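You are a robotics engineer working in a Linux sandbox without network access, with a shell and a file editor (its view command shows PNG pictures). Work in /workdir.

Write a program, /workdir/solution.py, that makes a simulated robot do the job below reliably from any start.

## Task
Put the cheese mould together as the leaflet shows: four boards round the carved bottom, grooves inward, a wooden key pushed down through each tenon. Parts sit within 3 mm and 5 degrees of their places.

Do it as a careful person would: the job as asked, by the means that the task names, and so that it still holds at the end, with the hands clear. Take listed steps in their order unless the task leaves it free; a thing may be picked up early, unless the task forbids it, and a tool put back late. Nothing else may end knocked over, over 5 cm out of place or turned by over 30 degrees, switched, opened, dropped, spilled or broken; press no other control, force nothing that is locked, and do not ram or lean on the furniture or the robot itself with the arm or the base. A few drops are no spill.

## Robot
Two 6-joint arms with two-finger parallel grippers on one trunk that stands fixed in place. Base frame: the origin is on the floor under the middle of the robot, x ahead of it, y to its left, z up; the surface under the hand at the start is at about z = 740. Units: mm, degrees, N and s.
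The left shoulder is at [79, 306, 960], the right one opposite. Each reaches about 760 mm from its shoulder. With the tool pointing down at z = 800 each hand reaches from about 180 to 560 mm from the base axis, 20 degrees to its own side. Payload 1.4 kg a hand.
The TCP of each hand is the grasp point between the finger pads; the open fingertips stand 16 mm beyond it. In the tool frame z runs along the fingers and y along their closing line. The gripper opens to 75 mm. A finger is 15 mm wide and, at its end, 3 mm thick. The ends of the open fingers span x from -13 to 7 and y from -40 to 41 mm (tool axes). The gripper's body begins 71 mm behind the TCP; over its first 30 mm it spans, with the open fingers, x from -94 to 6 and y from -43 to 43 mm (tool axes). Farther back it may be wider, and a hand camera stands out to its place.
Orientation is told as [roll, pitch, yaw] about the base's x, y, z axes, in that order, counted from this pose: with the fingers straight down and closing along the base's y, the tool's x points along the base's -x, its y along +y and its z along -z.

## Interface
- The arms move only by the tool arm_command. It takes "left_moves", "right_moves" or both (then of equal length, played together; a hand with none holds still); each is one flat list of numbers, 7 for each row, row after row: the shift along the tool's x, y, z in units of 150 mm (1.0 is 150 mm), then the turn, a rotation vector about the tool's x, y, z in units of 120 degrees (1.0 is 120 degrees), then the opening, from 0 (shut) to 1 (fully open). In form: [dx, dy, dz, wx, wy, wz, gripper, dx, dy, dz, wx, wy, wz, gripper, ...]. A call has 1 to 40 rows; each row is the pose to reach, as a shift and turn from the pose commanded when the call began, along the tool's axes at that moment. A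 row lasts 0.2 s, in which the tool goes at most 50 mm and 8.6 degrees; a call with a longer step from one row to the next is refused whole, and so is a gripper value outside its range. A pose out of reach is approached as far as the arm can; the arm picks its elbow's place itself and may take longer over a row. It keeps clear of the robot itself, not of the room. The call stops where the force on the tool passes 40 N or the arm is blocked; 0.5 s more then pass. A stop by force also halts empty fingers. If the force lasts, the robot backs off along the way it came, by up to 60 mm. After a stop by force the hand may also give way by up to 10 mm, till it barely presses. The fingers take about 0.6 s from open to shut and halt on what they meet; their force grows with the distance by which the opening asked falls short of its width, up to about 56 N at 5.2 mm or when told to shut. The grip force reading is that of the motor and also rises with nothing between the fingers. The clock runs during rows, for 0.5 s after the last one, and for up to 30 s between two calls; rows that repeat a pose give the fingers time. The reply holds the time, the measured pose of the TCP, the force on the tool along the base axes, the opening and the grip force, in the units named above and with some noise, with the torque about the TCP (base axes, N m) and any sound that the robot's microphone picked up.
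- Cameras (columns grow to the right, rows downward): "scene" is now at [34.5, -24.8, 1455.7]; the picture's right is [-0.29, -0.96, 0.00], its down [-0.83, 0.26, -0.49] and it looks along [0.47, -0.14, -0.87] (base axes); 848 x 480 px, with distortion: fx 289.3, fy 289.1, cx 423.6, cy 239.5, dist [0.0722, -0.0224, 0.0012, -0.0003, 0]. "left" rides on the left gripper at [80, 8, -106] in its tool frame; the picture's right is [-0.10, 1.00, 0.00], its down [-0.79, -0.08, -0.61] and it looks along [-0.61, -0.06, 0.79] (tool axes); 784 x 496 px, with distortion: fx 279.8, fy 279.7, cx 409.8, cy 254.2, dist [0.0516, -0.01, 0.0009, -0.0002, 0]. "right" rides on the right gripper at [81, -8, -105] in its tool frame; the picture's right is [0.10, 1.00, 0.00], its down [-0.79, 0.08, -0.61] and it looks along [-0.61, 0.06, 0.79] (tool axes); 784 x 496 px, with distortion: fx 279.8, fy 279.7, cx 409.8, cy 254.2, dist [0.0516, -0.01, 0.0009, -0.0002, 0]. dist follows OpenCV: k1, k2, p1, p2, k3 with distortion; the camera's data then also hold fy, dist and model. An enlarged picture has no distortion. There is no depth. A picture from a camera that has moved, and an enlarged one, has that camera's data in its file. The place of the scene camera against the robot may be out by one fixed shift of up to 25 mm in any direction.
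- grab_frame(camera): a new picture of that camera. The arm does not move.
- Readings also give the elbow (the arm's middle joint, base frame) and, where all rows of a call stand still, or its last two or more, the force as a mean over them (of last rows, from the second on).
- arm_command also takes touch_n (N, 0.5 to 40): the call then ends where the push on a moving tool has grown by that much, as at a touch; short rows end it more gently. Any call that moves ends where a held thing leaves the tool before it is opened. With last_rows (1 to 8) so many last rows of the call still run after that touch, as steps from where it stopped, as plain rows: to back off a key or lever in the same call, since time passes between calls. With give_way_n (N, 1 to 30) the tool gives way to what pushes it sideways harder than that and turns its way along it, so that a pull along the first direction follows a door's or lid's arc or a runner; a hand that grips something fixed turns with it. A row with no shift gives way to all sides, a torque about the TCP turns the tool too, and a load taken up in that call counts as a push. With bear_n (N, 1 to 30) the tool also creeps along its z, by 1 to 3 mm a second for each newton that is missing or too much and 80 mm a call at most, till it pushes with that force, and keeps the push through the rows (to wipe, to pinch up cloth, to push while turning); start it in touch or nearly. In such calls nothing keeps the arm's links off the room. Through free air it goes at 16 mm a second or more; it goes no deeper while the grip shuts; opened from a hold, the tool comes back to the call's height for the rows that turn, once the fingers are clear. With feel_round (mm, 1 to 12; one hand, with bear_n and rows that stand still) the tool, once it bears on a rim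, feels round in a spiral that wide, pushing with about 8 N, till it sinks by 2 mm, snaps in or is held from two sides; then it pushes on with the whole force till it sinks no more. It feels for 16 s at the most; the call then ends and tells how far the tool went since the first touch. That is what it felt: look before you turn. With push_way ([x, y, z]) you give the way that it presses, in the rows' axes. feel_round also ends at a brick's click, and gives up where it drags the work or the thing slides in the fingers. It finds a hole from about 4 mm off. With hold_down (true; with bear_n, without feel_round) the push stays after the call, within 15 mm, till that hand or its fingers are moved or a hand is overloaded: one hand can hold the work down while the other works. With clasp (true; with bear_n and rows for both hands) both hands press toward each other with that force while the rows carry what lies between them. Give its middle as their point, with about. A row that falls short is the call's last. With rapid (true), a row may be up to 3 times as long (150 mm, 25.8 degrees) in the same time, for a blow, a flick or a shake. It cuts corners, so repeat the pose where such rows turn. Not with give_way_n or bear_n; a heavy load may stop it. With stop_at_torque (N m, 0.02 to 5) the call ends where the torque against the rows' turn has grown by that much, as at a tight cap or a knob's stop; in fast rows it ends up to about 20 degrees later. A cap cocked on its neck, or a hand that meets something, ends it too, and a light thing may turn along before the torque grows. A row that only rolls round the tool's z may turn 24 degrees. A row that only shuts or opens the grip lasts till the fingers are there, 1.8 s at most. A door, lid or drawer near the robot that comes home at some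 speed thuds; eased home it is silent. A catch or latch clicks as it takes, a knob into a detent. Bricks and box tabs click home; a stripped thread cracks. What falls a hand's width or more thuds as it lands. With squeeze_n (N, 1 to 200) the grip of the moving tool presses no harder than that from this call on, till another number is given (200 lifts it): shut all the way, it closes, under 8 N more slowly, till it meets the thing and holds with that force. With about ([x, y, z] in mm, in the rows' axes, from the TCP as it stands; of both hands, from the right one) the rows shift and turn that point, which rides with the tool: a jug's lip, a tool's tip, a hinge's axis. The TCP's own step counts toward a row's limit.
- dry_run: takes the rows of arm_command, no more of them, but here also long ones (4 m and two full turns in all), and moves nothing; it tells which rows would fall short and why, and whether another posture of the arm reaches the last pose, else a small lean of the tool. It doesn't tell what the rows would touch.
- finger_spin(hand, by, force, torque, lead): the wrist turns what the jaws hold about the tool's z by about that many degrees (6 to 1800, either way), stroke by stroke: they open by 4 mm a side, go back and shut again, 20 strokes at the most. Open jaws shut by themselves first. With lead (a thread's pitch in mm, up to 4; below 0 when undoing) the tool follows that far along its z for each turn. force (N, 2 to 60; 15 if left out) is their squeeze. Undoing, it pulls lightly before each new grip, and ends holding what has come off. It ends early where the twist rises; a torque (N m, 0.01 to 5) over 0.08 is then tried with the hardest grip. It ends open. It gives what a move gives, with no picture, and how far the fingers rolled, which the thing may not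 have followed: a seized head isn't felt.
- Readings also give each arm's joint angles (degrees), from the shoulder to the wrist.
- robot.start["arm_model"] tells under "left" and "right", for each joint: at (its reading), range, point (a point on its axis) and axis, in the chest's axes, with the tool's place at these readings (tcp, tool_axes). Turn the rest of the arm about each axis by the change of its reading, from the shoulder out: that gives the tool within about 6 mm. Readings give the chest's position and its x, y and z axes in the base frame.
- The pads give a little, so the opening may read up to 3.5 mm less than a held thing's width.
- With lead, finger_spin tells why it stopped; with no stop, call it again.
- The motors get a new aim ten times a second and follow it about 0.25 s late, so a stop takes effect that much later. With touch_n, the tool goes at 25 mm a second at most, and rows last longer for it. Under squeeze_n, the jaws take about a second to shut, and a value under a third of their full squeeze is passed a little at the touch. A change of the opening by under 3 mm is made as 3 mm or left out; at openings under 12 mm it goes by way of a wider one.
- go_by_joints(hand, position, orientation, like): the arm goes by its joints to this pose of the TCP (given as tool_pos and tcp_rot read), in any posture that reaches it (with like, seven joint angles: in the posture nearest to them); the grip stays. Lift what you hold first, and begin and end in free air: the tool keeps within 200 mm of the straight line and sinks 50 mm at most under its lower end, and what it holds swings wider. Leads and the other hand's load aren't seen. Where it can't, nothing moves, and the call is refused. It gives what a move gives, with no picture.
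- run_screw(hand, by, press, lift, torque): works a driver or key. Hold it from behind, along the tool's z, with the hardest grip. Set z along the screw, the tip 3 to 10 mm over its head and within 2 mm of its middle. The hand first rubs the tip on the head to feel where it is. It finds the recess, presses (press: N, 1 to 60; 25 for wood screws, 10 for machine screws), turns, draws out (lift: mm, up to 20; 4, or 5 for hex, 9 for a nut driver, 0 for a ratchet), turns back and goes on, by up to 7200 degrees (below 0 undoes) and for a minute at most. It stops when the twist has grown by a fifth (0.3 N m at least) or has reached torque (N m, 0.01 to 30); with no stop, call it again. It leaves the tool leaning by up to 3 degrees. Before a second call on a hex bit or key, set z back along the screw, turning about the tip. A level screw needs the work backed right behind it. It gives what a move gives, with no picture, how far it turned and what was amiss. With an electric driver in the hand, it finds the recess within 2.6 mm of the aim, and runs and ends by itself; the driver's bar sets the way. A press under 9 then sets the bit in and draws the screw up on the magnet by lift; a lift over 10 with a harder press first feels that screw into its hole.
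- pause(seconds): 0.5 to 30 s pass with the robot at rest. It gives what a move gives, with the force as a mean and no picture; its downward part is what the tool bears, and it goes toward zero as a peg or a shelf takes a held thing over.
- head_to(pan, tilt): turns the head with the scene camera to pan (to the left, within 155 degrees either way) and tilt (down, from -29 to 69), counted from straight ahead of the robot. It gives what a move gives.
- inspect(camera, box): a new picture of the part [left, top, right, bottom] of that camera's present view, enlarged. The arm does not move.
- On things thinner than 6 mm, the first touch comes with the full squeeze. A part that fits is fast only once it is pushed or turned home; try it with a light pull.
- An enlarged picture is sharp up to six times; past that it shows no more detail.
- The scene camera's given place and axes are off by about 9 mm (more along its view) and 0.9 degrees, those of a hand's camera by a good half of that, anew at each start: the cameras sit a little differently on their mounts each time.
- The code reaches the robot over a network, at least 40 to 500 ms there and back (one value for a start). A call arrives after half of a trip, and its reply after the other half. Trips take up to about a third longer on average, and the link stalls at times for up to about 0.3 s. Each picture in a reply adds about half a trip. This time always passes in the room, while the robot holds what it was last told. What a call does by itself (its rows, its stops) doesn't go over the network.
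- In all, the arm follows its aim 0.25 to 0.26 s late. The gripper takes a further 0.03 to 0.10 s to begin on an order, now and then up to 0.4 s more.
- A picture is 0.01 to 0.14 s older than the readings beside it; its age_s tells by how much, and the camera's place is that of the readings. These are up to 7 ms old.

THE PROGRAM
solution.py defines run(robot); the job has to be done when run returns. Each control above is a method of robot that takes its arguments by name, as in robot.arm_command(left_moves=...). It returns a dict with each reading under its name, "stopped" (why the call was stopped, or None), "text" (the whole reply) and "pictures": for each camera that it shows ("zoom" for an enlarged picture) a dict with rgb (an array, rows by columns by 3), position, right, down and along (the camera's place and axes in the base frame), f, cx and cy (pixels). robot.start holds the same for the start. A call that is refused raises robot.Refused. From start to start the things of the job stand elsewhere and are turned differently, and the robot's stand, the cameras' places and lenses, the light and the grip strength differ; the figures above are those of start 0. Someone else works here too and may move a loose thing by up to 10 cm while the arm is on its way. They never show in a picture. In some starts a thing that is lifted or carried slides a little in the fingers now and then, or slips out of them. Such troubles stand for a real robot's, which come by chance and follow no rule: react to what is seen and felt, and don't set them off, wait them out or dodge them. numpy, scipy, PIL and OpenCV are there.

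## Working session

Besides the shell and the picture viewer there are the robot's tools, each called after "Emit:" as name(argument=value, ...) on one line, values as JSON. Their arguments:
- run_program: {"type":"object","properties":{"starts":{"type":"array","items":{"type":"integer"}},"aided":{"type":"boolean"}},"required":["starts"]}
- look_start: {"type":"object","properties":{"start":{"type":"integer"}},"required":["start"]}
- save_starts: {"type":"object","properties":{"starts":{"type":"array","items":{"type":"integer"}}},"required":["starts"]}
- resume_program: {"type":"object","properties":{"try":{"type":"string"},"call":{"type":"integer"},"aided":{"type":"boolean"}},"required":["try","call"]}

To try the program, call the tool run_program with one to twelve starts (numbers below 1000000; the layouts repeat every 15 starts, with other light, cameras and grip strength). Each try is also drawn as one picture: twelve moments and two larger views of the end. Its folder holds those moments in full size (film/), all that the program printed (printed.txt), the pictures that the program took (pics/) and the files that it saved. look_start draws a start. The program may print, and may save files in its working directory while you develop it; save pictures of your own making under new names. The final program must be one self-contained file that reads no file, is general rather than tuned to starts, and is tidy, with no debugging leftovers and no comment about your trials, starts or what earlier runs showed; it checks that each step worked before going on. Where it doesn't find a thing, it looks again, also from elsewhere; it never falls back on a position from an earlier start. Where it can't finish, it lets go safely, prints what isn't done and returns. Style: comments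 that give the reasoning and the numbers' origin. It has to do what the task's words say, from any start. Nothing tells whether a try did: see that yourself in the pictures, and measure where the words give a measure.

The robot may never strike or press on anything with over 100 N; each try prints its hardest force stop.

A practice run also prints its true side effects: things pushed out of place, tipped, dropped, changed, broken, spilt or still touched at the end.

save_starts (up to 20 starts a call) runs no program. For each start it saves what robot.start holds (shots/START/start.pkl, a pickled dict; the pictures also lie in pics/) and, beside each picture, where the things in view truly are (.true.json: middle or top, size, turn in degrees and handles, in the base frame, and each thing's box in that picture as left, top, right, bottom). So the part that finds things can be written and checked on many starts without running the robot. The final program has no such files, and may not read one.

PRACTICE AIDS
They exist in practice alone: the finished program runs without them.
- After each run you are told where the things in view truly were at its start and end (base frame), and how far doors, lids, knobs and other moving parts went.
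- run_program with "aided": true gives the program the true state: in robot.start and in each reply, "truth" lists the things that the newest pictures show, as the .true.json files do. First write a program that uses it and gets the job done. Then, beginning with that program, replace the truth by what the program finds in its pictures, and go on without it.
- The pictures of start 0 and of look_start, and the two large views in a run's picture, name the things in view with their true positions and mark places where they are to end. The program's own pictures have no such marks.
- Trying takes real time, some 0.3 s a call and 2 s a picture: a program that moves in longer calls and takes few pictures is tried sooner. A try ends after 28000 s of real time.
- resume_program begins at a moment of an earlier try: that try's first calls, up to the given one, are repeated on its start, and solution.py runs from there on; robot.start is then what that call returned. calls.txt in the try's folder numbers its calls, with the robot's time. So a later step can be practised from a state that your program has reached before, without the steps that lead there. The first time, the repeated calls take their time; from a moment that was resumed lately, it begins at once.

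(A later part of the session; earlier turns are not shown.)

```bash
cd /workdir; cat src/10_geometry.py src/20_shapes.py src/30_world.py
```

```text
import contextlib
import itertools
from dataclasses import dataclass, replace

import cv2
import numpy as np
from scipy.ndimage import gaussian_filter1d
from scipy.spatial import ConvexHull
from scipy.spatial.transform import Rotation

# Lengths are in mm and angles in degrees; twists (shift, rotation vector) are in mm and radians.
TABLE = 740.0
HANDS = ("left", "right")
SIDE = {"left": 1, "right": -1}
OTHER = {"left": "right", "right": "left"}


class Trouble(Exception):
    """A step did not go as planned; the table has to be looked over again."""


# ---------------------------------------------------------------- rigid motions

def shift(x=0.0, y=0.0, z=0.0):
    """A translation. As with turn(), arrays give a stack of 4 x 4 matrices."""
    x, y, z = np.broadcast_arrays(x, y, z)
    pose = np.tile(np.eye(4), x.shape + (1, 1))
    pose[..., :3, 3] = np.stack([x, y, z], -1)
    return pose


def turn(axis, degrees):
    angle = np.radians(degrees)
    i, j = {"x": (1, 2), "y": (2, 0), "z": (0, 1)}[axis]
    pose = np.tile(np.eye(4), np.shape(angle) + (1, 1))
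    pose[..., i, i] = pose[..., j, j] = np.cos(angle)
    pose[..., j, i], pose[..., i, j] = np.sin(angle), -np.sin(angle)
    return pose


def on_table(x, y, yaw):
    return shift(x, y, TABLE) @ turn("z", yaw)


def inv(pose):
    back = np.array(pose)
    back[..., :3, :3] = np.swapaxes(pose[..., :3, :3], -1, -2)
    back[..., :3, 3:] = -back[..., :3, :3] @ pose[..., :3, 3:]
    return back


def carry(pose, points):
    """Points (n x 3) moved by a pose or by each of a stack of poses."""
    return np.asarray(points, float) @ np.swapaxes(pose[..., :3, :3], -1, -2) + pose[..., None, :3, 3]


def from_twist(twist):
    pose = shift(*twist[:3])
    pose[:3, :3] = Rotation.from_rotvec(twist[3:]).as_matrix()
    return pose


def to_twist(pose):
    return np.r_[pose[:3, 3], Rotation.from_matrix(pose[:3, :3]).as_rotvec()]


def adjoint(pose):
    """Maps a twist in the pose's own axes to one about the base origin."""
    matrix = np.zeros((6, 6))
    matrix[:3, :3] = matrix[3:, 3:] = pose[:3, :3]
    matrix[:3, 3:] = np.cross(pose[:3, 3], pose[:3, :3].T).T
    return matrix


def apart(a, b):
    """Distance and angle between two poses."""
    twist = to_twist(inv(a) @ b)
    return np.linalg.norm(twist[:3]), np.degrees(np.linalg.norm(twist[3:]))


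def yaw_of(pose):
    return np.degrees(np.arctan2(pose[..., 1, 0], pose[..., 0, 0]))


def mesh(*axes):
    """All combinations of values, as one flat array for each axis."""
    return [axis.ravel() for axis in np.meshgrid(*axes)]


def wrap(angle, period=360.0):
    return (angle + period / 2) % period - period / 2


DOWN = turn("y", 180)  # the tool's axes with the fingers straight down, closing along y


# ---------------------------------------------------------------- the arms
# Link sizes and joint ranges as robot.start["arm_model"] gives them. The joints are: swing,
# shoulder, elbow, wrist pitch (these three about parallel axes), wrist lean, roll.

SHOULDER_OUT, UPPER_ARM, FOREARM, WRIST_LINK = 20.0, 264.0, (-60.0, 245.0), 74.0
WRIST_TO_TCP = (44.0, 0.0, 166.3)
ELBOW_STRAIGHT = np.degrees(np.arctan2(-FOREARM[0], FOREARM[1]))
JOINT_LOW = np.array([-148, -88, ELBOW_STRAIGHT, -88, -88, -118])
JOINT_HIGH = np.array([148, 118, 175, 88, 88, 118])
JOINT_AXES = "zyyyxz"
LINKS = [shift(SHOULDER_OUT), shift(z=UPPER_ARM), shift(FOREARM[0], 0, FOREARM[1]),
         shift(z=WRIST_LINK), shift(), shift(*WRIST_TO_TCP)]


def arm_base(hand):
    return np.array([60.0, 300.0 * SIDE[hand], 960.0])


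def forward(hand, angles):
    """The frames of the six joints, then the tool's."""
    pose, frames = shift(*arm_base(hand)), []
    for axis, angle, link in zip(JOINT_AXES, angles, LINKS):
        frames.append(pose @ turn(axis, angle))
        pose = frames[-1] @ link
    return frames + [pose]


def inverse(hand, pose):
    """Joint angles, elbow up, for a pose or a stack of them. Too far gives a straight elbow."""
    wrist = pose[..., :3, 3] - pose[..., :3, :3] @ WRIST_TO_TCP - arm_base(hand)
    swing = np.degrees(np.arctan2(wrist[..., 1], wrist[..., 0]))
    axes = turn("z", -swing) @ pose
    pitch = np.arctan2(axes[..., 0, 2], axes[..., 2, 2]) % (2 * np.pi)
    lean = -np.arcsin(np.clip(axes[..., 1, 2], -1, 1))
    roll = np.arctan2(axes[..., 1, 0], axes[..., 1, 1])
    out = np.hypot(wrist[..., 0], wrist[..., 1]) - SHOULDER_OUT - WRIST_LINK * np.sin(pitch)
    up = wrist[..., 2] - WRIST_LINK * np.cos(pitch)
    fore = np.hypot(*FOREARM)
    bend = np.arccos(np.clip((out ** 2 + up ** 2 - UPPER_ARM ** 2 - fore ** 2) / (2 * UPPER_ARM * fore), -1, 1))
    shoulder = np.arctan2(out, up) - np.arctan2(fore * np.sin(bend), UPPER_ARM + fore * np.cos(bend))
    elbow = bend + np.radians(ELBOW_STRAIGHT)
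    rest = np.degrees(np.stack([shoulder, elbow, pitch - shoulder - elbow, lean, roll], -1))
    return np.concatenate([swing[..., None], rest], -1)


def leeway(hand, pose, errors):
    """Degrees left to the nearest joint limit. The last 20 degrees of the elbow gain only
    8 mm of reach, so they count as spent."""
    angles = inverse(hand, pose) - errors
    return np.minimum(angles - JOINT_LOW - [0, 0, 20, 0, 0, 0], JOINT_HIGH - angles).min(-1)


# ---------------------------------------------------------------- shapes
# The outer sizes are the parts' own; the joints' sizes were measured in enlarged pictures, to
# about 0.2 mm. A board's frame: x along it, groove towards +y, z up from the edge it stands on.
# A key's frame: x across its broad face, z up from its tip.

BOARD_END, BOARD_FACE, BOARD_TOP = 98.0, 9.0, 64.0
SHOULDER = 58.0                      # half the length of a tenon board without its tenons
SEAT = SHOULDER + BOARD_FACE         # from the mould's middle to any board's middle
TENON_Z, MORTISE_Z = (31.1, 50.9), (30.0, 51.9)
MORTISE_X = (57.25, 76.9)
KEY_HOLE_X, KEY_HOLE_Y = (76.8, 85.4), 4.65
GROOVE_Z, GROOVE_DEPTH = (10.6, 23.0), 4.5
PLATE_EDGE, PLATE_Z = 62.0, (12.3, 22.0)
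KEY_NECK, KEY_TOP, KEY_FACE = 28.0, 62.0, 3.5
HOLDER_SIZE, HOLDER_HOLE, KEY_IN_HOLDER = (55.0, 18.0, 29.5), 30.0, 2.0
BOARD_STAR, PLATE_STAR = (2.0, 10.6, 19.4, 3.3), (5.3, 25.8, 46.6, 7.9)
STAR_Z = 31.4

# Colours: the table, the bottom and mortise boards, the tenon boards, holders, keys, the robot, anything.
GREEN, PINE, RED, OCHRE, DARK, GREY, ANY = range(7)


def box(x, y, z):
    return np.array(list(itertools.product(x, y, z)), float)


def both(half):
    return -half, half


def rectangle(u, v):
    return [(u[0], v[0]), (u[1], v[0]), (u[1], v[1]), (u[0], v[1])]


def ring(corners):
    return list(zip(corners, corners[1:] + corners[:1]))


def prism(a, b):
    return ring(a) + ring(b) + list(zip(a, b))


def petals(inner, waist, outer, half_width):
    """The eight lozenges of a carved star."""
    lozenge = [(inner, 0, 0), (waist, half_width, 0), (outer, 0, 0), (waist, -half_width, 0)]
    return carry(turn("z", np.arange(0, 360, 45)), lozenge)[..., :2]


class Shape:
    """Edges to match in pictures, and convex solids that hide things and must not be run into."""

    def __init__(self, colour, solids, edges=(), marks=()):
        self.colour, self.solids = colour, solids
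        self.edges = np.array([*edges, *marks], float).reshape(-1, 2, 3)
        self.is_mark = np.arange(len(self.edges)) >= len(edges)  # carvings and the rims of holes
        self.corners = np.vstack(solids)
        self.boxes = np.array([(np.min(solid, 0), np.max(solid, 0)) for solid in solids], float)
        hulls = [np.unique(ConvexHull(solid).equations.round(5), axis=0) for solid in solids]
        most = max(map(len, hulls))
        self.planes = np.array([hull[np.arange(most) % len(hull)] for hull in hulls])
        self.middle = (self.corners.min(0) + self.corners.max(0)) / 2
        self.radius = np.linalg.norm(self.corners - self.middle, axis=1).max()

    def holds(self, points, margin=0.0):
        return np.any(np.all((points >= self.boxes[:, :1] - margin) & (points <= self.boxes[:, 1:] + margin), 2), 0)

    def cast(self, eye, rays):
        """For rays from the eye, in the shape's axes: how far along each it is hit, and on which face."""
        depth, face = np.full(len(rays), np.inf), np.zeros(len(rays), int)
        offset = self.middle - eye
        miss = offset @ offset - (rays @ offset) ** 2 / np.einsum("ij,ij->i", rays, rays)
        near = np.flatnonzero(miss < self.radius ** 2)
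        for planes in self.planes:
            slope = rays[near] @ planes[:, :3].T + 1e-12
            crossing = -(planes[:, :3] @ eye + planes[:, 3]) / slope
            entries = np.where(slope < 0, crossing, -np.inf)
            entry, leave = entries.max(1), np.where(slope > 0, crossing, np.inf).min(1)
            hit = (entry < leave) & (entry > 0) & (entry < depth[near] - 1e-6)
            depth[near[hit]] = entry[hit]
            # Faces that lie in one plane get one number.
            face[near[hit]] = np.round(planes @ (701, 307, 101, 10))[entries[hit].argmax(1)]
        return depth, face


def grooved(half_length):
    floor = BOARD_FACE - GROOVE_DEPTH
    profile = [(-BOARD_FACE, 0), (BOARD_FACE, 0), (BOARD_FACE, GROOVE_Z[0]), (floor, GROOVE_Z[0]),
               (floor, GROOVE_Z[1]), (BOARD_FACE, GROOVE_Z[1]), (BOARD_FACE, BOARD_TOP), (-BOARD_FACE, BOARD_TOP)]
    edges = prism(*[[(x, y, z) for y, z in profile] for x in both(half_length)])
    marks = [edge for petal in petals(*BOARD_STAR) for edge in ring([(u, -BOARD_FACE, STAR_Z + v) for u, v in petal])]
    solids = [box(both(half_length), both(BOARD_FACE), (0, GROOVE_Z[0])),
              box(both(half_length), (-BOARD_FACE, floor), GROOVE_Z),
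              box(both(half_length), both(BOARD_FACE), (GROOVE_Z[1], BOARD_TOP))]
    return solids, edges, marks


def tenon_board():
    solids, edges, marks = grooved(SHOULDER)
    low, high = TENON_Z
    for end in (1, -1):
        # The tenon is as thick as the board; only the top and underside of its tip are chamfered.
        root, bevel, tip = [[(end * x, y, z) for y, z in rectangle(both(BOARD_FACE), (low + cut, high - cut))]
                            for x, cut in ((SHOULDER, 0), (BOARD_END - 3.2, 0), (BOARD_END, 2.7))]
        edges += [ring(root)[0], ring(root)[2]] + ring(tip) + list(zip(root, bevel)) + list(zip(bevel, tip))
        marks += ring([(end * x, y, high) for x, y in rectangle(KEY_HOLE_X, both(KEY_HOLE_Y))])
        solids.append(np.array(root + bevel + tip))
    return Shape(RED, solids, edges, marks)


def mortise_board():
    solids, edges, marks = grooved(BOARD_END)
    for end, y in itertools.product((1, -1), both(BOARD_FACE)):
        marks += ring([(end * x, y, z) for x, z in rectangle(MORTISE_X, MORTISE_Z)])
    return Shape(PINE, solids, edges, marks)


def carved_bottom():
    square = rectangle(both(PLATE_EDGE), both(PLATE_EDGE))
    edges = prism(*[[(x, y, z) for x, y in square] for z in PLATE_Z])
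    marks = [edge for petal in petals(*PLATE_STAR) for edge in ring([(x, y, PLATE_Z[1]) for x, y in petal])]
    return Shape(PINE, [box(both(PLATE_EDGE), both(PLATE_EDGE), PLATE_Z)], edges, marks)


def wooden_key():
    half = [(2.0, 0), (4.0, 6.0), (4.0, KEY_NECK), (8.7, KEY_NECK), (12.0, KEY_TOP)]
    outline = half + [(-x, z) for x, z in half[::-1]]
    solids = [np.array([(sign * x, y, z) for x, z in piece for sign in (1, -1) for y in both(KEY_FACE)])
              for piece in (half[:3], half[3:])]
    return Shape(DARK, solids, prism(*[[(x, y, z) for x, z in outline] for y in both(KEY_FACE)]))


def key_holder():
    x, y, z = HOLDER_SIZE
    edges = prism(*[[(u, v, w) for u, v in rectangle(both(x), both(y))] for w in (0, z)])
    return Shape(OCHRE, [box(both(x), both(y), (0, z))], edges)


def finger(sign):
    """One finger in tool axes, with its pad at y = 0; its outline was fitted to the hand cameras'
    pictures at several openings."""
    tip, heel, back = (7.2, 0, 14.2), (-4.8, -0.5, 11.6), (-38.5, 1.4, -26.5)
    nail, knee, cheek = (8.0, 2.65, 14.8), (8.0, 7.6, -13.0), (8.1, 20.8, -44.8)
    end = np.array([tip, heel, nail, knee, (-4.8, 2.65, 11.6), (7.2, 0, -13), (-26.5, 0, -13), (-26.5, 7.6, -13)])
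    root = np.vstack([box((-26.5, 8), (0, 7.6), (-13,)), box((-72, 9), (0, 28), (-64,))])
    edges = np.array([(tip, heel), (heel, back), (tip, nail), (nail, knee), (knee, cheek)])
    return Shape(GREY, [end * (1, sign, 1), root * (1, sign, 1)], edges * (1, sign, 1))


SHAPES = {"bottom": carved_bottom(), "tenon": tenon_board(), "mortise": mortise_board(),
          "key": wooden_key(), "holder": key_holder()}
FINGERS = {sign: finger(sign) for sign in (1, -1)}
# The rest of the robot is only roughed out, on the large side: the fingers as other cameras see
# them, the gripper's body, the wrist, the hand camera with its stalk, and the two long links in
# their joints' frames.
ROUGH_FINGERS = {sign: Shape(ANY, [(solid[:, None] + box(both(3), both(1), both(3))).reshape(-1, 3) for solid in shape.solids])
                 for sign, shape in FINGERS.items()}
PALM = Shape(ANY, [box((-98, 12), both(52), (-115, -60)), box((-85, -3), both(41), (-280, -115))])
CAMERA_MOUNT = Shape(ANY, [box((62, 106), both(28), (-136, -92)), box((-10, 80), both(20), (-160, -105))])
ARM_LINKS = {1: Shape(ANY, [box(both(50), both(55), (0, 320))]),
             2: Shape(ANY, [box((-115, 10), both(60), (-55, 290))])}
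TRUNK = Shape(ANY, [box((-200, 165), both(435), (600, 865))])


def hand_bodies(pose, opening, fingers):
    return [(fingers[sign], pose @ shift(y=sign * opening / 2)) for sign in (1, -1)] + [(PALM, pose), (CAMERA_MOUNT, pose)]


# ---------------------------------------------------------------- what is where
# The joints leave under a millimetre of play, while the hands are read to some degrees only. So
# the parts' poses and the errors of arms and cameras are all estimated together, in one Kalman
# filter that every picture feeds.

KINDS = ("bottom", "tenon", "tenon", "mortise", "mortise", "holder", "holder", "key", "key", "key", "key")


def spread(mm, degrees):
    """Standard deviations of a twist; either argument is one number or one for each axis."""
    return np.r_[np.broadcast_to(mm, 3), np.radians(np.broadcast_to(degrees, 3))]


def flat_spread(pose, mm, degrees):
    """The spread, in a resting part's own axes, of its sliding on the table."""
    level = abs(pose[2, :3]) < 0.6
    return spread(mm * level, degrees * ~level)


def in_fingers(part, mm):
    """The spread of a held part's sliding on the pads, on which it lies flat; a degree goes with a mm."""
    closing = abs(part.anchor[1, :3]) > 0.6
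    return spread(np.where(closing, 0.03, mm), np.where(closing, mm, 0.05))


def read_pose(reply, hand):
    pose = shift(*reply[hand + "_tool_pos"])
    pose[:3, :3] = Rotation.from_euler("xyz", reply[hand + "_tcp_rot"], degrees=True).as_matrix()
    return pose @ DOWN


def camera_pose(data):
    pose = shift(*data["position"])
    pose[:3, :3] = Rotation.from_matrix(np.column_stack([data["right"], data["down"], data["along"]])).as_matrix()
    return pose


class Part:
    def __init__(self, kind, slot):
        self.kind, self.shape, self.slot = kind, SHAPES[kind], slot
        self.anchor = None  # its pose in the base frame, or in that of the hand that holds it; None if lost
        self.hand = None
        self.star = 0.0     # evidence that a board's star, and so its groove, is on the side believed
        self.snug = False   # whether a mortise board has been pushed home
        self.misses = 0     # how often in a row a hand has gone for it in vain
        self.doubted = np.eye(4)  # where a passing look last missed it


class World:
    # The arms' errors are those that the robot's description gives (2 to 6 degrees at the hand),
    # shared among the joints' zeros and their sag; what neither explains came to 1 mm and 0.3 degrees.
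    PLAY = spread(1.0, 0.3)
    ARM_ERRORS = {"zeros": np.radians([1.5] * 6), "sag": np.radians([0.6] * 3), "play": PLAY,
                  "mount": spread((4, 4, 7), 0.5)}

    def __init__(self, start):
        errors = {"scene": spread(16, 0.9)}
        errors.update({(hand, name): size for hand in HANDS for name, size in self.ARM_ERRORS.items()})
        errors.update({number: np.zeros(6) for number in range(len(KINDS))})
        ends = np.cumsum([len(size) for size in errors.values()])
        self.slots = {name: slice(end - len(size), end) for (name, size), end in zip(errors.items(), ends)}
        self.state = np.zeros(ends[-1])
        self.cov = np.diag(np.concatenate(list(errors.values())) ** 2)
        self.parts = [Part(kind, self.slots[number]) for number, kind in enumerate(KINDS)]
        self.read = {hand: read_pose(start, hand) for hand in HANDS}
        self.width = {hand: start[hand + "_width"] for hand in HANDS}
        self.mount = {hand: inv(self.read[hand]) @ camera_pose(start["pictures"][hand]) for hand in HANDS}
        self.head = camera_pose(start["pictures"]["scene"])
        self.table_tint = {}

    def known(self, *kinds):
        return [part for part in self.parts if part.anchor is not None and (not kinds or part.kind in kinds)]

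    def held(self, hand):
        return next((part for part in self.known() if part.hand == hand), None)

    # Each of the next three gives a pose and its twist per unit of the state.

    def hand(self, hand):
        angles = inverse(hand, self.read[hand])
        levers = self.levers(hand, angles)
        frames = forward(hand, angles + self.joint_errors(hand, levers))
        jacobian = np.zeros((6, len(self.state)))
        joints = np.column_stack([adjoint(frame)[:, 3 + "xyz".index(axis)] for frame, axis in zip(frames, JOINT_AXES)])
        jacobian[:, self.slots[hand, "zeros"]] = joints
        jacobian[:, self.slots[hand, "sag"]] = joints[:, 1:4] * levers
        # At full stretch the model's arm falls a little short of the reading; the rest is kept.
        rest = inv(forward(hand, angles)[-1]) @ self.read[hand]
        return self.offset(frames[-1] @ rest, jacobian, self.slots[hand, "play"])

    def camera(self, camera):
        if camera == "scene":
            return self.offset(self.head, np.zeros((6, len(self.state))), self.slots["scene"])
        pose, jacobian = self.hand(camera)
        return self.offset(pose @ self.mount[camera], jacobian, self.slots[camera, "mount"])

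    def part(self, part):
        pose, jacobian = self.hand(part.hand) if part.hand else (np.eye(4), np.zeros((6, len(self.state))))
        return self.offset(pose @ part.anchor, jacobian, part.slot)

    def offset(self, pose, jacobian, slot):
        pose = pose @ from_twist(self.state[slot])
        jacobian[:, slot] = adjoint(pose)
        return pose, jacobian

    def pose(self, thing):
        """The best estimate for a part or, given its name, a hand."""
        return (self.hand(thing) if thing in HANDS else self.part(thing))[0]

    @staticmethod
    def levers(hand, angles):
        """How far the hand's weight hangs out from the three pitching joints, in units of 300 mm."""
        frames = forward(hand, angles)
        outward = frames[0][:3, 0]
        return np.array([(frames[-1][:3, 3] - frame[:3, 3]) @ outward for frame in frames[1:4]]) / 300

    def joint_errors(self, hand, levers):
        sag = np.r_[0, self.state[self.slots[hand, "sag"]] * levers, 0, 0]
        return np.degrees(self.state[self.slots[hand, "zeros"]] + sag)

    def to_reading(self, hand, pose):
        """What the hand will read when it truly is at this pose."""
        pose = pose @ inv(from_twist(self.state[self.slots[hand, "play"]]))
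        angles = inverse(hand, pose)
        rest = inv(forward(hand, angles)[-1]) @ pose
        return forward(hand, angles - self.joint_errors(hand, self.levers(hand, angles)))[-1] @ rest

    def note_reading(self, hand, reading):
        """The farther an arm has moved, the less of its play is still known."""
        distance, angle = apart(self.read[hand], reading)
        self.read[hand] = reading
        if distance > 0.4 or angle > 0.25:
            slot, kept = self.slots[hand, "play"], 0.9 * np.exp(-distance / 60 - angle / 15)
            self.state[slot] *= kept
            self.cov[slot] *= kept
            self.cov[:, slot] *= kept
            self.cov[slot, slot] += np.diag(self.PLAY ** 2) * (1 - kept ** 2)

    def loosen(self, part, size):
        self.cov[part.slot, part.slot] += np.diag(size ** 2)

    def put(self, part, pose, size, hand=None):
        """Takes a part to be at a pose (in the hand's frame if one holds it), forgetting all else."""
        part.anchor, part.hand = pose, hand
        self.cov[part.slot] = self.cov[:, part.slot] = 0
        self.loosen(part, size)

    def put_by(self, part, pose, size, jacobian):
        """Takes a part to be at a pose that is known relative to something else, whose errors it shares."""
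        link = np.eye(len(self.state))
        link[part.slot] = adjoint(inv(pose)) @ jacobian * (size > 0)[:, None]
        part.anchor, part.hand = pose, None
        self.cov = link @ self.cov @ link.T
        self.loosen(part, size)

    def turn_round(self, part):
        signs = np.ones(len(self.state))
        signs[part.slot] = -1, -1, 1, -1, -1, 1
        part.anchor, part.star = part.anchor @ turn("z", 180), -part.star
        self.cov *= np.outer(signs, signs)

    def fold(self):
        """Moves the parts' corrections out of the state, so that they stay small."""
        for part in self.known():
            part.anchor = part.anchor @ from_twist(self.state[part.slot])
        self.state[self.parts[0].slot.start:] = 0

    def save(self):
        return self.state.copy(), self.cov.copy(), [(part.anchor, part.hand, part.star) for part in self.parts]

    def restore(self, saved):
        self.state, self.cov = saved[0].copy(), saved[1].copy()
        for part, fields in zip(self.parts, saved[2]):
            part.anchor, part.hand, part.star = fields

    def bodies(self, camera):
        """All that a camera may see, as shapes with their poses: the parts first, then the robot."""
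        bodies = [(part.shape, self.pose(part)) for part in self.known()]
        for hand in sorted(HANDS, key=lambda name: name != camera):
            tool = self.pose(hand)
            if hand == camera:
                bodies += hand_bodies(tool, self.width[hand], FINGERS)[:-1]
            else:
                frames = forward(hand, inverse(hand, tool))
                bodies += hand_bodies(tool, self.width[hand], ROUGH_FINGERS)
                bodies += [(shape, frames[joint]) for joint, shape in ARM_LINKS.items()]
        return bodies + [(TRUNK, np.eye(4))]
```

```bash
cd /workdir; cat src/40_seeing.py src/50_rig.py
```

```text
# ---------------------------------------------------------------- matching edges
# A tint is (log R/G, log G/B, log brightness), taken relative to the table's in the same picture,
# which cancels the light and the camera's cast. Means and spreads are from the parts' pictures.

TINT = np.array([(0, 0, -0.2), (0.35, 0.17, 0.2), (0.61, 0.2, -0.3), (0.45, 0.32, 0), (0.45, 0.04, -0.8),
                 (0.11, -0.2, -0.5), (0.3, 0, 0)])
TINT_SPREAD = np.array([(0.055, 0.085, 0.8), (0.1, 0.13, 0.6), (0.11, 0.13, 0.6), (0.09, 0.12, 0.6), (0.1, 0.13, 0.45),
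                        (0.06, 0.1, 0.5), (2, 2, 3)])
BACK = 720.0        # behind this x stand the leaflet, the can and the bowl
FITS, STRAYED = 0.65, 0.42  # most parts agree by 0.9 if they are where they are believed, and by 0.3 if not
EDGE_ERROR = 0.2    # how far a whole edge of a shape may be from the real one


def tint(rgb):
    red, green, blue = np.moveaxis(np.log(rgb + 6.0), -1, 0)  # the offset keeps grain from colouring the dark
    return np.stack([red - green, green - blue, (red + green + blue) / 3], -1)


def unlikeness(tints, colours):
    """Squared distance in spreads. Shade reddens every colour, and deep shade leaves little of any."""
    light = tints[..., 2:]
    slack = TINT_SPREAD[colours] + 0.4 * np.maximum(-light - 0.6, 0)
    return np.sum(((tints + light * (0.12, 0.12, 0) - TINT[colours]) / slack) ** 2, -1)


class Picture:
    """An enlarged picture, which is free of distortion."""

    def __init__(self, camera, data):
        self.camera, self.given = camera, camera_pose(data)
        self.rgb = np.asarray(data["rgb"], np.float32)
        self.size = np.array(self.rgb.shape[1::-1])
        self.focal, self.centre = data["f"], np.array([data["cx"], data["cy"]])

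    def project(self, eye, points):
        local = (points - eye[:3, 3]) @ eye[:3, :3]
        return local[..., :2] / np.maximum(local[..., 2:], 1e-3) * self.focal + self.centre, local[..., 2]

    def rays(self, eye, pixels):
        return np.c_[(pixels - self.centre) / self.focal, np.ones(len(pixels))] @ eye[:3, :3].T

    def inside(self, pixels, margin=0):
        return np.all((pixels >= margin) & (pixels <= self.size - 1 - margin), -1)

    def sample(self, pixels, image=None):
        return cv2.remap(self.rgb if image is None else image, pixels.astype(np.float32), None, cv2.INTER_LINEAR,
                         borderMode=cv2.BORDER_REPLICATE)


def trace(bodies, eye, rays):
    """What each ray meets first: depth, the body's number (-1 for none), face and colour."""
    depth = np.where(rays[:, 2] < -0.05, (TABLE - 0.5 - eye[2, 3]) / np.minimum(rays[:, 2], -0.05), 1e4)
    ground = eye[:3, 3] + rays * depth[:, None]
    colour = np.where((ground[:, 0] > 120) & (ground[:, 0] < BACK) & (abs(ground[:, 1]) < 700), GREEN, ANY)
    body, face = np.full(len(rays), -1), np.zeros(len(rays), int)
    for number, (shape, pose) in enumerate(bodies):
        hits, faces = shape.cast((eye[:3, 3] - pose[:3, 3]) @ pose[:3, :3], rays @ pose[:3, :3])
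        nearer = hits < depth
        depth[nearer], body[nearer], face[nearer], colour[nearer] = hits[nearer], number, faces[nearer], shape.colour
    return depth, body, face, colour


def table_tint(world, picture):
    """The table's tint where the picture should show it; else as this camera last saw it."""
    eye = world.camera(picture.camera)[0]
    grid = np.stack(np.meshgrid(*[np.linspace(5, size - 5, 24) for size in picture.size]), -1).reshape(-1, 2)
    tints = tint(picture.sample(grid[None])[0])
    bare = trace(world.bodies(picture.camera), eye, picture.rays(eye, grid))[3] == GREEN
    bare &= tints[:, 0] < np.percentile(tints[:, 0], 5) + 0.15  # nothing else is as green
    if bare.sum() > 40 or picture.camera not in world.table_tint:
        world.table_tint[picture.camera] = np.median(tints[bare if bare.any() else slice(None)], 0)
    return world.table_tint[picture.camera]


class Outline:
    """Points on the edges that the picture should show if all were as believed."""

    def __init__(self, world, picture, parts, fingers):
        bodies, known = world.bodies(picture.camera), world.known()
        eye, eye_jacobian = world.camera(picture.camera)
        self.jacobians = {known.index(part): world.part(part)[1] - eye_jacobian for part in parts}
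        if fingers:
            self.jacobians.update({len(known) + n: world.hand(picture.camera)[1] - eye_jacobian for n in (0, 1)})
        ends = np.vstack([carry(bodies[n][1], bodies[n][0].edges.reshape(-1, 3)) for n in self.jacobians]).reshape(-1, 2, 3)
        owner = np.concatenate([np.full(len(bodies[n][0].edges), n) for n in self.jacobians])
        is_mark = np.concatenate([bodies[n][0].is_mark for n in self.jacobians])

        tips, depths = picture.project(eye, ends)
        length = np.linalg.norm(tips[:, 1] - tips[:, 0], axis=1)
        count = np.where((length > 5) & (depths.min(1) > 15), np.clip(np.round(length / 10), 1, 60), 0).astype(int)
        edge = np.repeat(np.arange(len(ends)), count)
        share = (np.arange(len(edge)) - (np.cumsum(count) - count)[edge] + 0.5) / count[edge]
        points = ends[edge, 0] + share[:, None] * (ends[edge, 1] - ends[edge, 0])
        pixels, depth = picture.project(eye, points)
        keep = picture.inside(pixels, 6)
        keep[keep] = trace(bodies, eye, picture.rays(eye, pixels[keep]))[0] > depth[keep] - 0.4
        edge, points, pixels, depth = edge[keep], points[keep], pixels[keep], depth[keep]
        tangent = (tips[edge, 1] - tips[edge, 0]) / length[edge, None]
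        normal = tangent[:, ::-1] * (1, -1)

        # An edge is usable where it parts two faces. One that another edge blurs into counts for
        # less, and only if it parts two colours.
        beside = pixels + np.array([-3, -0.7, 0.7, 3])[:, None, None] * normal
        _, body, face, colour = [a.reshape(4, -1) for a in trace(bodies, eye, picture.rays(eye, beside.reshape(-1, 2)))]
        label, own = body * 100000 + face, body[1:3] == owner[edge]
        crisp = (label[0] == label[1]) & (label[2] == label[3])
        keep = crisp | (colour[0] == colour[1]) & (colour[1] != colour[2]) & (colour[2] == colour[3])
        keep &= np.where(is_mark[edge], own.all(0), own.any(0) & (label[1] != label[2]))

        edge = edge[keep]
        self.owner, self.is_mark, self.colours = owner[edge], is_mark[edge], colour[1:3, keep].T
        self.points, self.pixels, self.normal, self.tangent = points[keep], pixels[keep], normal[keep], tangent[keep]
        self.plain = (self.colours[:, 0] != self.colours[:, 1]) & (self.colours != ANY).all(1)
        self.central = picture.inside(self.pixels, 20)  # else the real edge may be just out of the picture
        self.scale = picture.focal / depth[keep]  # pixels to the mm
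        self.error = np.hypot(EDGE_ERROR * self.scale, np.where(crisp[keep], 0, 1.0))
        self.sharers = np.bincount(edge, minlength=1)[edge]
        sideways = np.sum(self.normal * (self.pixels - picture.centre), 1) / picture.focal
        self.pull = np.c_[self.normal, -sideways] @ eye[:3, :3].T * self.scale[:, None]
        per_twist = np.c_[self.pull, np.cross(self.points, self.pull)]
        self.found = np.zeros(len(edge), bool)
        self.rows = np.zeros((len(edge), len(world.state)))  # pixels along the normal per unit of the state
        for number, jacobian in self.jacobians.items():
            self.rows[self.owner == number] = per_twist[self.owner == number] @ jacobian

    def doubt(self, cov):
        return np.sqrt(np.maximum(np.sum(self.rows @ cov * self.rows, 1), 0))

    def search(self, picture, table, reach):
        """The likeliest few edges across each point: their offsets in pixels, and how well they suit."""
        steps = np.arange(-int(reach.max()) - 5, int(reach.max()) + 6)
        across = self.pixels[:, None] + steps[:, None] * self.normal[:, None]
        profile = np.mean([picture.sample(across + along * self.tangent[:, None]) for along in (-2, -1, 0, 1, 2)], 0)
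        slope = np.linalg.norm(gaussian_filter1d(profile, 1.0, axis=1, order=1), axis=2)
        before, here, after = slope[:, 3:-5], slope[:, 4:-4], slope[:, 5:-3]
        peak = (here > before) & (here >= after) & picture.inside(across[:, 4:-4], 2) & (abs(steps[4:-4]) <= reach[:, None])
        point, step = np.nonzero(peak & (here > 1.5))
        before, here, after = before[point, step], here[point, step], after[point, step]
        offset = steps[step + 4] + 0.5 * (after - before) / (2 * here - before - after)
        sides = np.stack([profile[point, step + 1] + profile[point, step + 2],
                          profile[point, step + 6] + profile[point, step + 7]], 1) / 2
        misfit = unlikeness(tint(sides) - table, self.colours[point]).sum(1) / np.where(self.is_mark[point], 4, 1)
        contrast = here / (sides.mean((1, 2)) + 30)
        suits = contrast ** 2 / (contrast ** 2 + 0.04 ** 2) / (1 + (misfit / 10) ** 3)
        offsets, merits = np.zeros((2, *peak.shape))
        offsets[point, step], merits[point, step] = offset, suits
        best = np.argsort(-merits, 1)[:, :5]
        self.offsets, self.merits = np.take_along_axis(offsets, best, 1), np.take_along_axis(merits, best, 1)

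    def match(self, moved, doubt):
        """Shares each point among its edges by nearness: mean offset, its variance, and the chance of a match."""
        weights = self.merits * np.exp(-0.5 * ((self.offsets - moved[:, None]) / doubt[:, None]) ** 2)
        total = weights.sum(1) + 1e-12
        mean = np.sum(weights * self.offsets, 1) / total
        return mean, np.sum(weights * (self.offsets - mean[:, None]) ** 2, 1) / total, total / (total + 0.15)


def absorb(world, picture, parts=None, within=40.0, fingers=False):
    """Corrects the world by one picture. The search starts as wide as the doubt is (at most
    `within` pixels) and narrows round by round. Returns the outline as finally matched."""
    parts = world.known() if parts is None else parts
    table, prior, cov = table_tint(world, picture), world.state.copy(), world.cov
    blur = within
    for _ in range(14):
        outline = Outline(world, picture, parts, fingers)
        if not len(outline.rows):
            world.state = prior
            return outline
        floor = np.hypot(0.7, 1.5 * outline.error)
        doubt = np.minimum(outline.doubt(cov), within)
        blur = min(blur, np.percentile(doubt, 95))
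        outline.search(picture, table, np.minimum(3 * np.hypot(doubt, floor) + blur + 2, 100))
        start = world.state.copy()
        for _ in range(3):
            moved = outline.rows @ (world.state - start)
            width = np.hypot(doubt, floor)
            offset, variance, chance = outline.match(moved, width)
            chance *= np.where(outline.plain, 1, 1 / (1 + (doubt / 3) ** 2))  # creases and carvings look alike
            # The points of one edge share its error, and while the search is wide, its mismatch too.
            shared = outline.error ** 2 + blur ** 2 + variance
            weighted = outline.rows.T * (chance / (0.5 ** 2 + shared * (1 + outline.sharers / 2)))
            information = weighted @ outline.rows
            cov = np.linalg.solve(np.eye(len(prior)) + world.cov @ information, world.cov)
            world.state = prior + cov @ (weighted @ offset + information @ (start - prior))
            doubt = np.minimum(np.hypot(outline.doubt(cov), np.minimum(blur, outline.doubt(world.cov))), within)
            miss = (offset - outline.rows @ (world.state - start)) ** 2
            blur = np.clip(1.5 * np.sqrt(chance @ miss / (chance.sum() + 1e-9)), 0.8 * blur, 0.93 * blur)
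        moved = outline.rows @ (world.state - start)
        if blur < 1.0 and np.percentile(abs(moved), 95) < 1.0:
            break
    outline.found = np.max(outline.merits * (abs(outline.offsets - moved[:, None]) < 1.5 * floor[:, None]), 1) > 0.1
    world.cov = (cov + cov.T) / 2
    world.fold()
    return outline


def agreement(world, outline, part):
    """The share of a part's edges that were found, or None if too little was in view. It is taken
    along the part and across it, as a board that has slid along itself still fits its long edges.
    Few edges leave it near 0.7."""
    own = (outline.owner == world.known().index(part)) & (outline.central | outline.found)
    if own.sum() < 12:
        return None
    telling = (outline.pull[own] / outline.scale[own, None] @ world.pose(part)[:3, :2]) ** 2
    return float(np.min((outline.found[own] @ telling + 2.8) / (telling.sum(0) + 4)))


def weigh_star(world, picture, part):
    """A board's outer face bears a star and its grooved face does not. Adds what the picture shows
    of this to the evidence, and turns the believed board round if that is against it."""
    eye, pose = world.camera(picture.camera)[0], world.pose(part)
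    seen_from = carry(inv(pose), [eye[:3, 3]])[0] - (0, 0, STAR_Z)
    distance, side = np.linalg.norm(seen_from), np.sign(seen_from[1])
    slant = (abs(seen_from[1]) - BOARD_FACE) / distance
    if slant < 0.22 or slant * picture.focal / distance < 0.35:  # a petal must be over 2 pixels wide
        return
    # The upper five petals lie clear of the groove; each is compared with the bare wood beside it.
    angles = np.radians(np.arange(0, 181, 45)[:, None] + (0, -22.5, 22.5)).ravel()
    radii = np.tile((BOARD_STAR[1], 17, 17), 5)
    points = carry(pose, np.c_[radii * np.cos(angles), np.full(15, side * BOARD_FACE), STAR_Z + radii * np.sin(angles)])
    pixels, depth = picture.project(eye, points)
    clear = picture.inside(pixels) & (trace(world.bodies(picture.camera), eye, picture.rays(eye, pixels))[0] > depth - 1)
    clear = clear.reshape(5, 3).all(1)
    if clear.sum() < 3:
        return
    green = np.log(picture.sample(pixels.reshape(5, 3, 2))[clear, :, 1] + 6)
    darker = np.median(green[:, 1:].mean(1) - green[:, 0])
    part.star -= side * np.clip((darker - 0.26) / 0.1, -1, 1)
    if part.star < 0:
        world.turn_round(part)


def world_from(world, picture, parts=None, within=40.0):
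    """Takes in a picture, and tells for each part how well it agrees."""
    outline = absorb(world, picture, parts, within)
    shares = {part: agreement(world, outline, part) for part in world.known()}
    for board in world.known("tenon", "mortise"):
        if (shares[board] or 0) > FITS and board.star < 3:
            weigh_star(world, picture, board)
    return shares


def strays_in(world, picture, parts):
    """Takes in a picture and returns those of the parts that are not where they were believed.
    One that agrees badly may have been nudged or have slid, so it is first sought round about."""
    before, shares = world.save(), world_from(world, picture)
    poor = [part for part in parts if shares[part] is not None and shares[part] < FITS]
    best = world.save()
    for mm in (2, 6):
        if all(shares[part] >= FITS for part in poor):
            break
        world.restore(before)
        for part in poor:
            world.loosen(part, in_fingers(part, mm) if part.hand else flat_spread(part.anchor, mm, 0.8 * mm))
        again = {part: share or 0 for part, share in world_from(world, picture).items()}
        if sum(again[part] - shares[part] for part in poor) > 0.05:
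            shares, best = again, world.save()
    strays = [part for part in poor if shares[part] < STRAYED]
    world.restore(before if strays else best)
    if strays and len(strays) < len(world.known()):
        world_from(world, picture, [part for part in world.known() if part not in strays])
    return strays


# ---------------------------------------------------------------- moving and looking

FULL_OPENING = 75.0
# Degrees by which friction lets each joint trail its aim, as measured in free air. The joints
# stick and slip, so a move also ends about half a millimetre off, by chance.
FRICTION = np.array([0.1, 0.42, 0.3, 0.18, 0.25, 0.25])


def tool(x, y, z, heading=0.0):
    """The tool's pose, fingers down. At heading 0 its camera is on the robot's side."""
    return shift(x, y, z) @ turn("z", heading) @ DOWN


def heading_of(pose):
    return np.degrees(np.arctan2(-pose[0, 1], pose[1, 1]))


def rest_pose(hand):
    """Out to the side, where the arm hides nothing on the table from the scene camera."""
    return tool(190, 540 * SIDE[hand], 965)


def paces(count, eased=False):
    """The shares of a way that are done after each row. The soft arm overshoots at a sudden stop,
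    so an eased way ends in ever shorter rows."""
    steps = np.r_[np.ones(count), (0.6, 0.3, 0.1) if eased else ()]
    return np.cumsum(steps) / steps.sum()


def sweep(hand, start, goal, shares):
    """Poses on the way from start to goal. The way goes round the shoulder and keeps the roll
    joint within its range; what is level in the hand at both ends stays level."""
    def polar(pose):
        x, y = pose[:2, 3] - arm_base(hand)[:2]
        swing, heading = np.degrees(np.arctan2(y, x)), heading_of(pose)
        tilt = to_twist(turn("z", -heading) @ pose @ DOWN)[3:]
        return np.r_[swing, np.hypot(x, y), pose[2, 3], wrap(heading - swing), tilt]

    way = polar(start) + np.outer(shares, polar(goal) - polar(start))
    poses = np.tile(np.eye(4), (len(way), 1, 1))
    poses[:, :3, :3] = Rotation.from_rotvec(way[:, 4:]).as_matrix()
    return (shift(*arm_base(hand)[:2]) @ turn("z", way[:, 0]) @ shift(way[:, 1], 0, way[:, 2])
            @ turn("z", way[:, 3]) @ poses @ DOWN)


def line(start, goal, step, turn_step=6.0, eased=False):
    twist = to_twist(inv(start) @ goal)
    count = int(max(np.linalg.norm(twist[:3]) / step, np.degrees(np.linalg.norm(twist[3:])) / turn_step)) + 1
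    return [start @ from_twist(twist * share) for share in paces(count, eased)]


class Rig:
    """The robot's controls, in terms of true poses."""

    def __init__(self, robot):
        self.robot, self.world = robot, World(robot.start)
        self.lens = {camera: (data["f"], np.array([data["cx"], data["cy"]]), np.array(data["rgb"].shape[1::-1]))
                     for camera, data in robot.start["pictures"].items()}
        self.aim = dict(self.world.read)  # the poses last commanded, as readings
        self.trail = {hand: np.zeros(6) for hand in HANDS}  # how much of the friction each joint has taken up
        self.opening = dict.fromkeys(HANDS, FULL_OPENING)
        self.reply = robot.start
        self.calibrated = set()

    def note(self, reply):
        self.reply = reply
        for hand in HANDS:
            self.world.note_reading(hand, read_pose(reply, hand))
            self.world.width[hand] = reply[hand + "_width"]

    def play(self, hand, poses, **options):
        """Sends poses as rows, 20 to a call so that no call turns by half a turn."""
        for first in range(0, len(poses), 20):
            rows = [np.r_[to_twist(inv(self.aim[hand]) @ pose) / spread(150, 120), self.opening[hand] / FULL_OPENING]
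                    for pose in poses[first:first + 20]]
            try:
                self.note(self.robot.arm_command(**{hand + "_moves": np.ravel(rows).tolist()}, **options))
            except self.robot.Refused as refusal:
                raise Trouble(f"a move was refused: {refusal}") from None
            for pose in poses[first:first + 20]:
                turned = inverse(hand, pose) - inverse(hand, self.aim[hand])
                self.aim[hand], self.trail[hand] = pose, np.clip(self.trail[hand] + turned, -FRICTION, FRICTION)
            short = next((why for key, why in self.reply.items() if key.startswith(hand + " hand out of reach")), None)
            if self.reply["stopped"] or short:
                trouble = Trouble(f"the {hand} arm stopped: {self.reply['stopped'] or short}")
                self.regain(hand)
                raise trouble

    def regain(self, hand):
        """After a stop the pose last commanded is unknown, and rows count from it. A move by the
        joints sets it anew: to where the hand is, but clear of the joints' limits."""
        for spare in (4, 8, 16):
            angles = np.clip(inverse(hand, self.world.read[hand]), JOINT_LOW + spare + [0, 0, 8, 0, 0, 0], JOINT_HIGH - spare)
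            self.aim[hand] = forward(hand, angles)[-1]
            self.aim[hand][2, 3] = max(self.aim[hand][2, 3], self.world.read[hand][2, 3] + spare / 2)
            turns = Rotation.from_matrix((self.aim[hand] @ DOWN)[:3, :3]).as_euler("xyz", degrees=True)
            with contextlib.suppress(self.robot.Refused):
                return self.note(self.robot.go_by_joints(hand=hand, position=self.aim[hand][:3, 3].tolist(), orientation=turns.tolist(),
                                                         like=list(self.reply[hand + "_joint angles"])))
        self.aim[hand] = self.world.read[hand]

    def travel(self, hand, goal, opening=None):
        """A long move through free air, at 175 mm and 35 degrees a second at most. The hand truly
        arrives up to a second after its readings do, so the last row is repeated."""
        self.opening[hand] = self.opening[hand] if opening is None else opening
        start = self.world.pose(hand) @ self.lag(hand)
        steps = [apart(*pair) for pair in itertools.pairwise([start, *sweep(hand, start, goal, paces(12))])]
        shares = paces(int(12 * np.max(np.array(steps) / (35, 7))) + 1, eased=True)
        self.play(hand, [self.world.to_reading(hand, pose) for pose in sweep(hand, start, goal, np.r_[shares, 1, 1, 1])])

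    def lag(self, hand):
        return inv(self.world.read[hand]) @ self.aim[hand]

    def move(self, hand, goal, step=25.0):
        """A straight move. The arm's present lag is expected to stay, except in the joints that
        clearly turn back: those are given their friction the other way."""
        aim = self.world.to_reading(hand, goal) @ self.lag(hand)
        angles, trail = inverse(hand, aim), self.trail[hand]
        turned = angles - inverse(hand, self.aim[hand])
        extra = np.clip(trail + 1.5 * (turned - np.clip(turned, -0.2, 0.2)), -FRICTION, FRICTION) - trail
        aim = forward(hand, angles + extra)[-1] @ inv(forward(hand, angles)[-1]) @ aim
        self.play(hand, line(self.aim[hand], aim, step, eased=True))

    def push(self, hand, offset, step=25.0):
        """Shifts the aim along the base's axes, wherever the hand has got to."""
        self.play(hand, line(self.aim[hand], shift(*offset) @ self.aim[hand], step))

    def grip(self, hand, opening, **options):
        self.opening[hand] = opening
        self.play(hand, [self.aim[hand]] * 2, **options)

    def take_picture(self, camera, points, margin=10.0):
        """An enlarged picture that holds these points, with a margin in mm."""
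        focal, centre, size = self.lens[camera]
        local = carry(inv(self.world.camera(camera)[0]), points)
        depth = np.maximum(local[:, 2:], 30)
        pixels, pad = local[:, :2] / depth * focal + centre, margin * focal / depth
        low, high = np.clip((pixels - pad).min(0), 0, size), np.clip((pixels + pad).max(0), 0, size)
        half = size / 2 * max(np.max((high - low) / size), 1 / 6)  # sharp up to six times
        middle = np.clip((low + high) / 2, half, size - half)
        reply = self.robot.inspect(camera=camera, box=np.r_[middle - half, middle + half].round().astype(int).tolist())
        picture = Picture(camera, reply["pictures"]["zoom"])
        # The camera's place comes with more decimals than the tool's pose does.
        if camera == "scene":
            self.world.head = picture.given
        else:
            self.world.note_reading(camera, picture.given @ inv(self.world.mount[camera]))
        return picture

    def look(self, camera, parts, points=None, margin=12.0):
        """Looks at parts (or at points among them) and returns those that are not where they were believed."""
        if points is None:
            points = np.vstack([carry(self.world.pose(part), part.shape.corners) for part in parts])
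        return strays_in(self.world, self.take_picture(camera, points, margin), parts)

    def see(self, camera, parts, points=None, margin=12.0):
        for part in self.look(camera, parts, points, margin):
            raise Trouble(f"a {part.kind} is not where it was")
```

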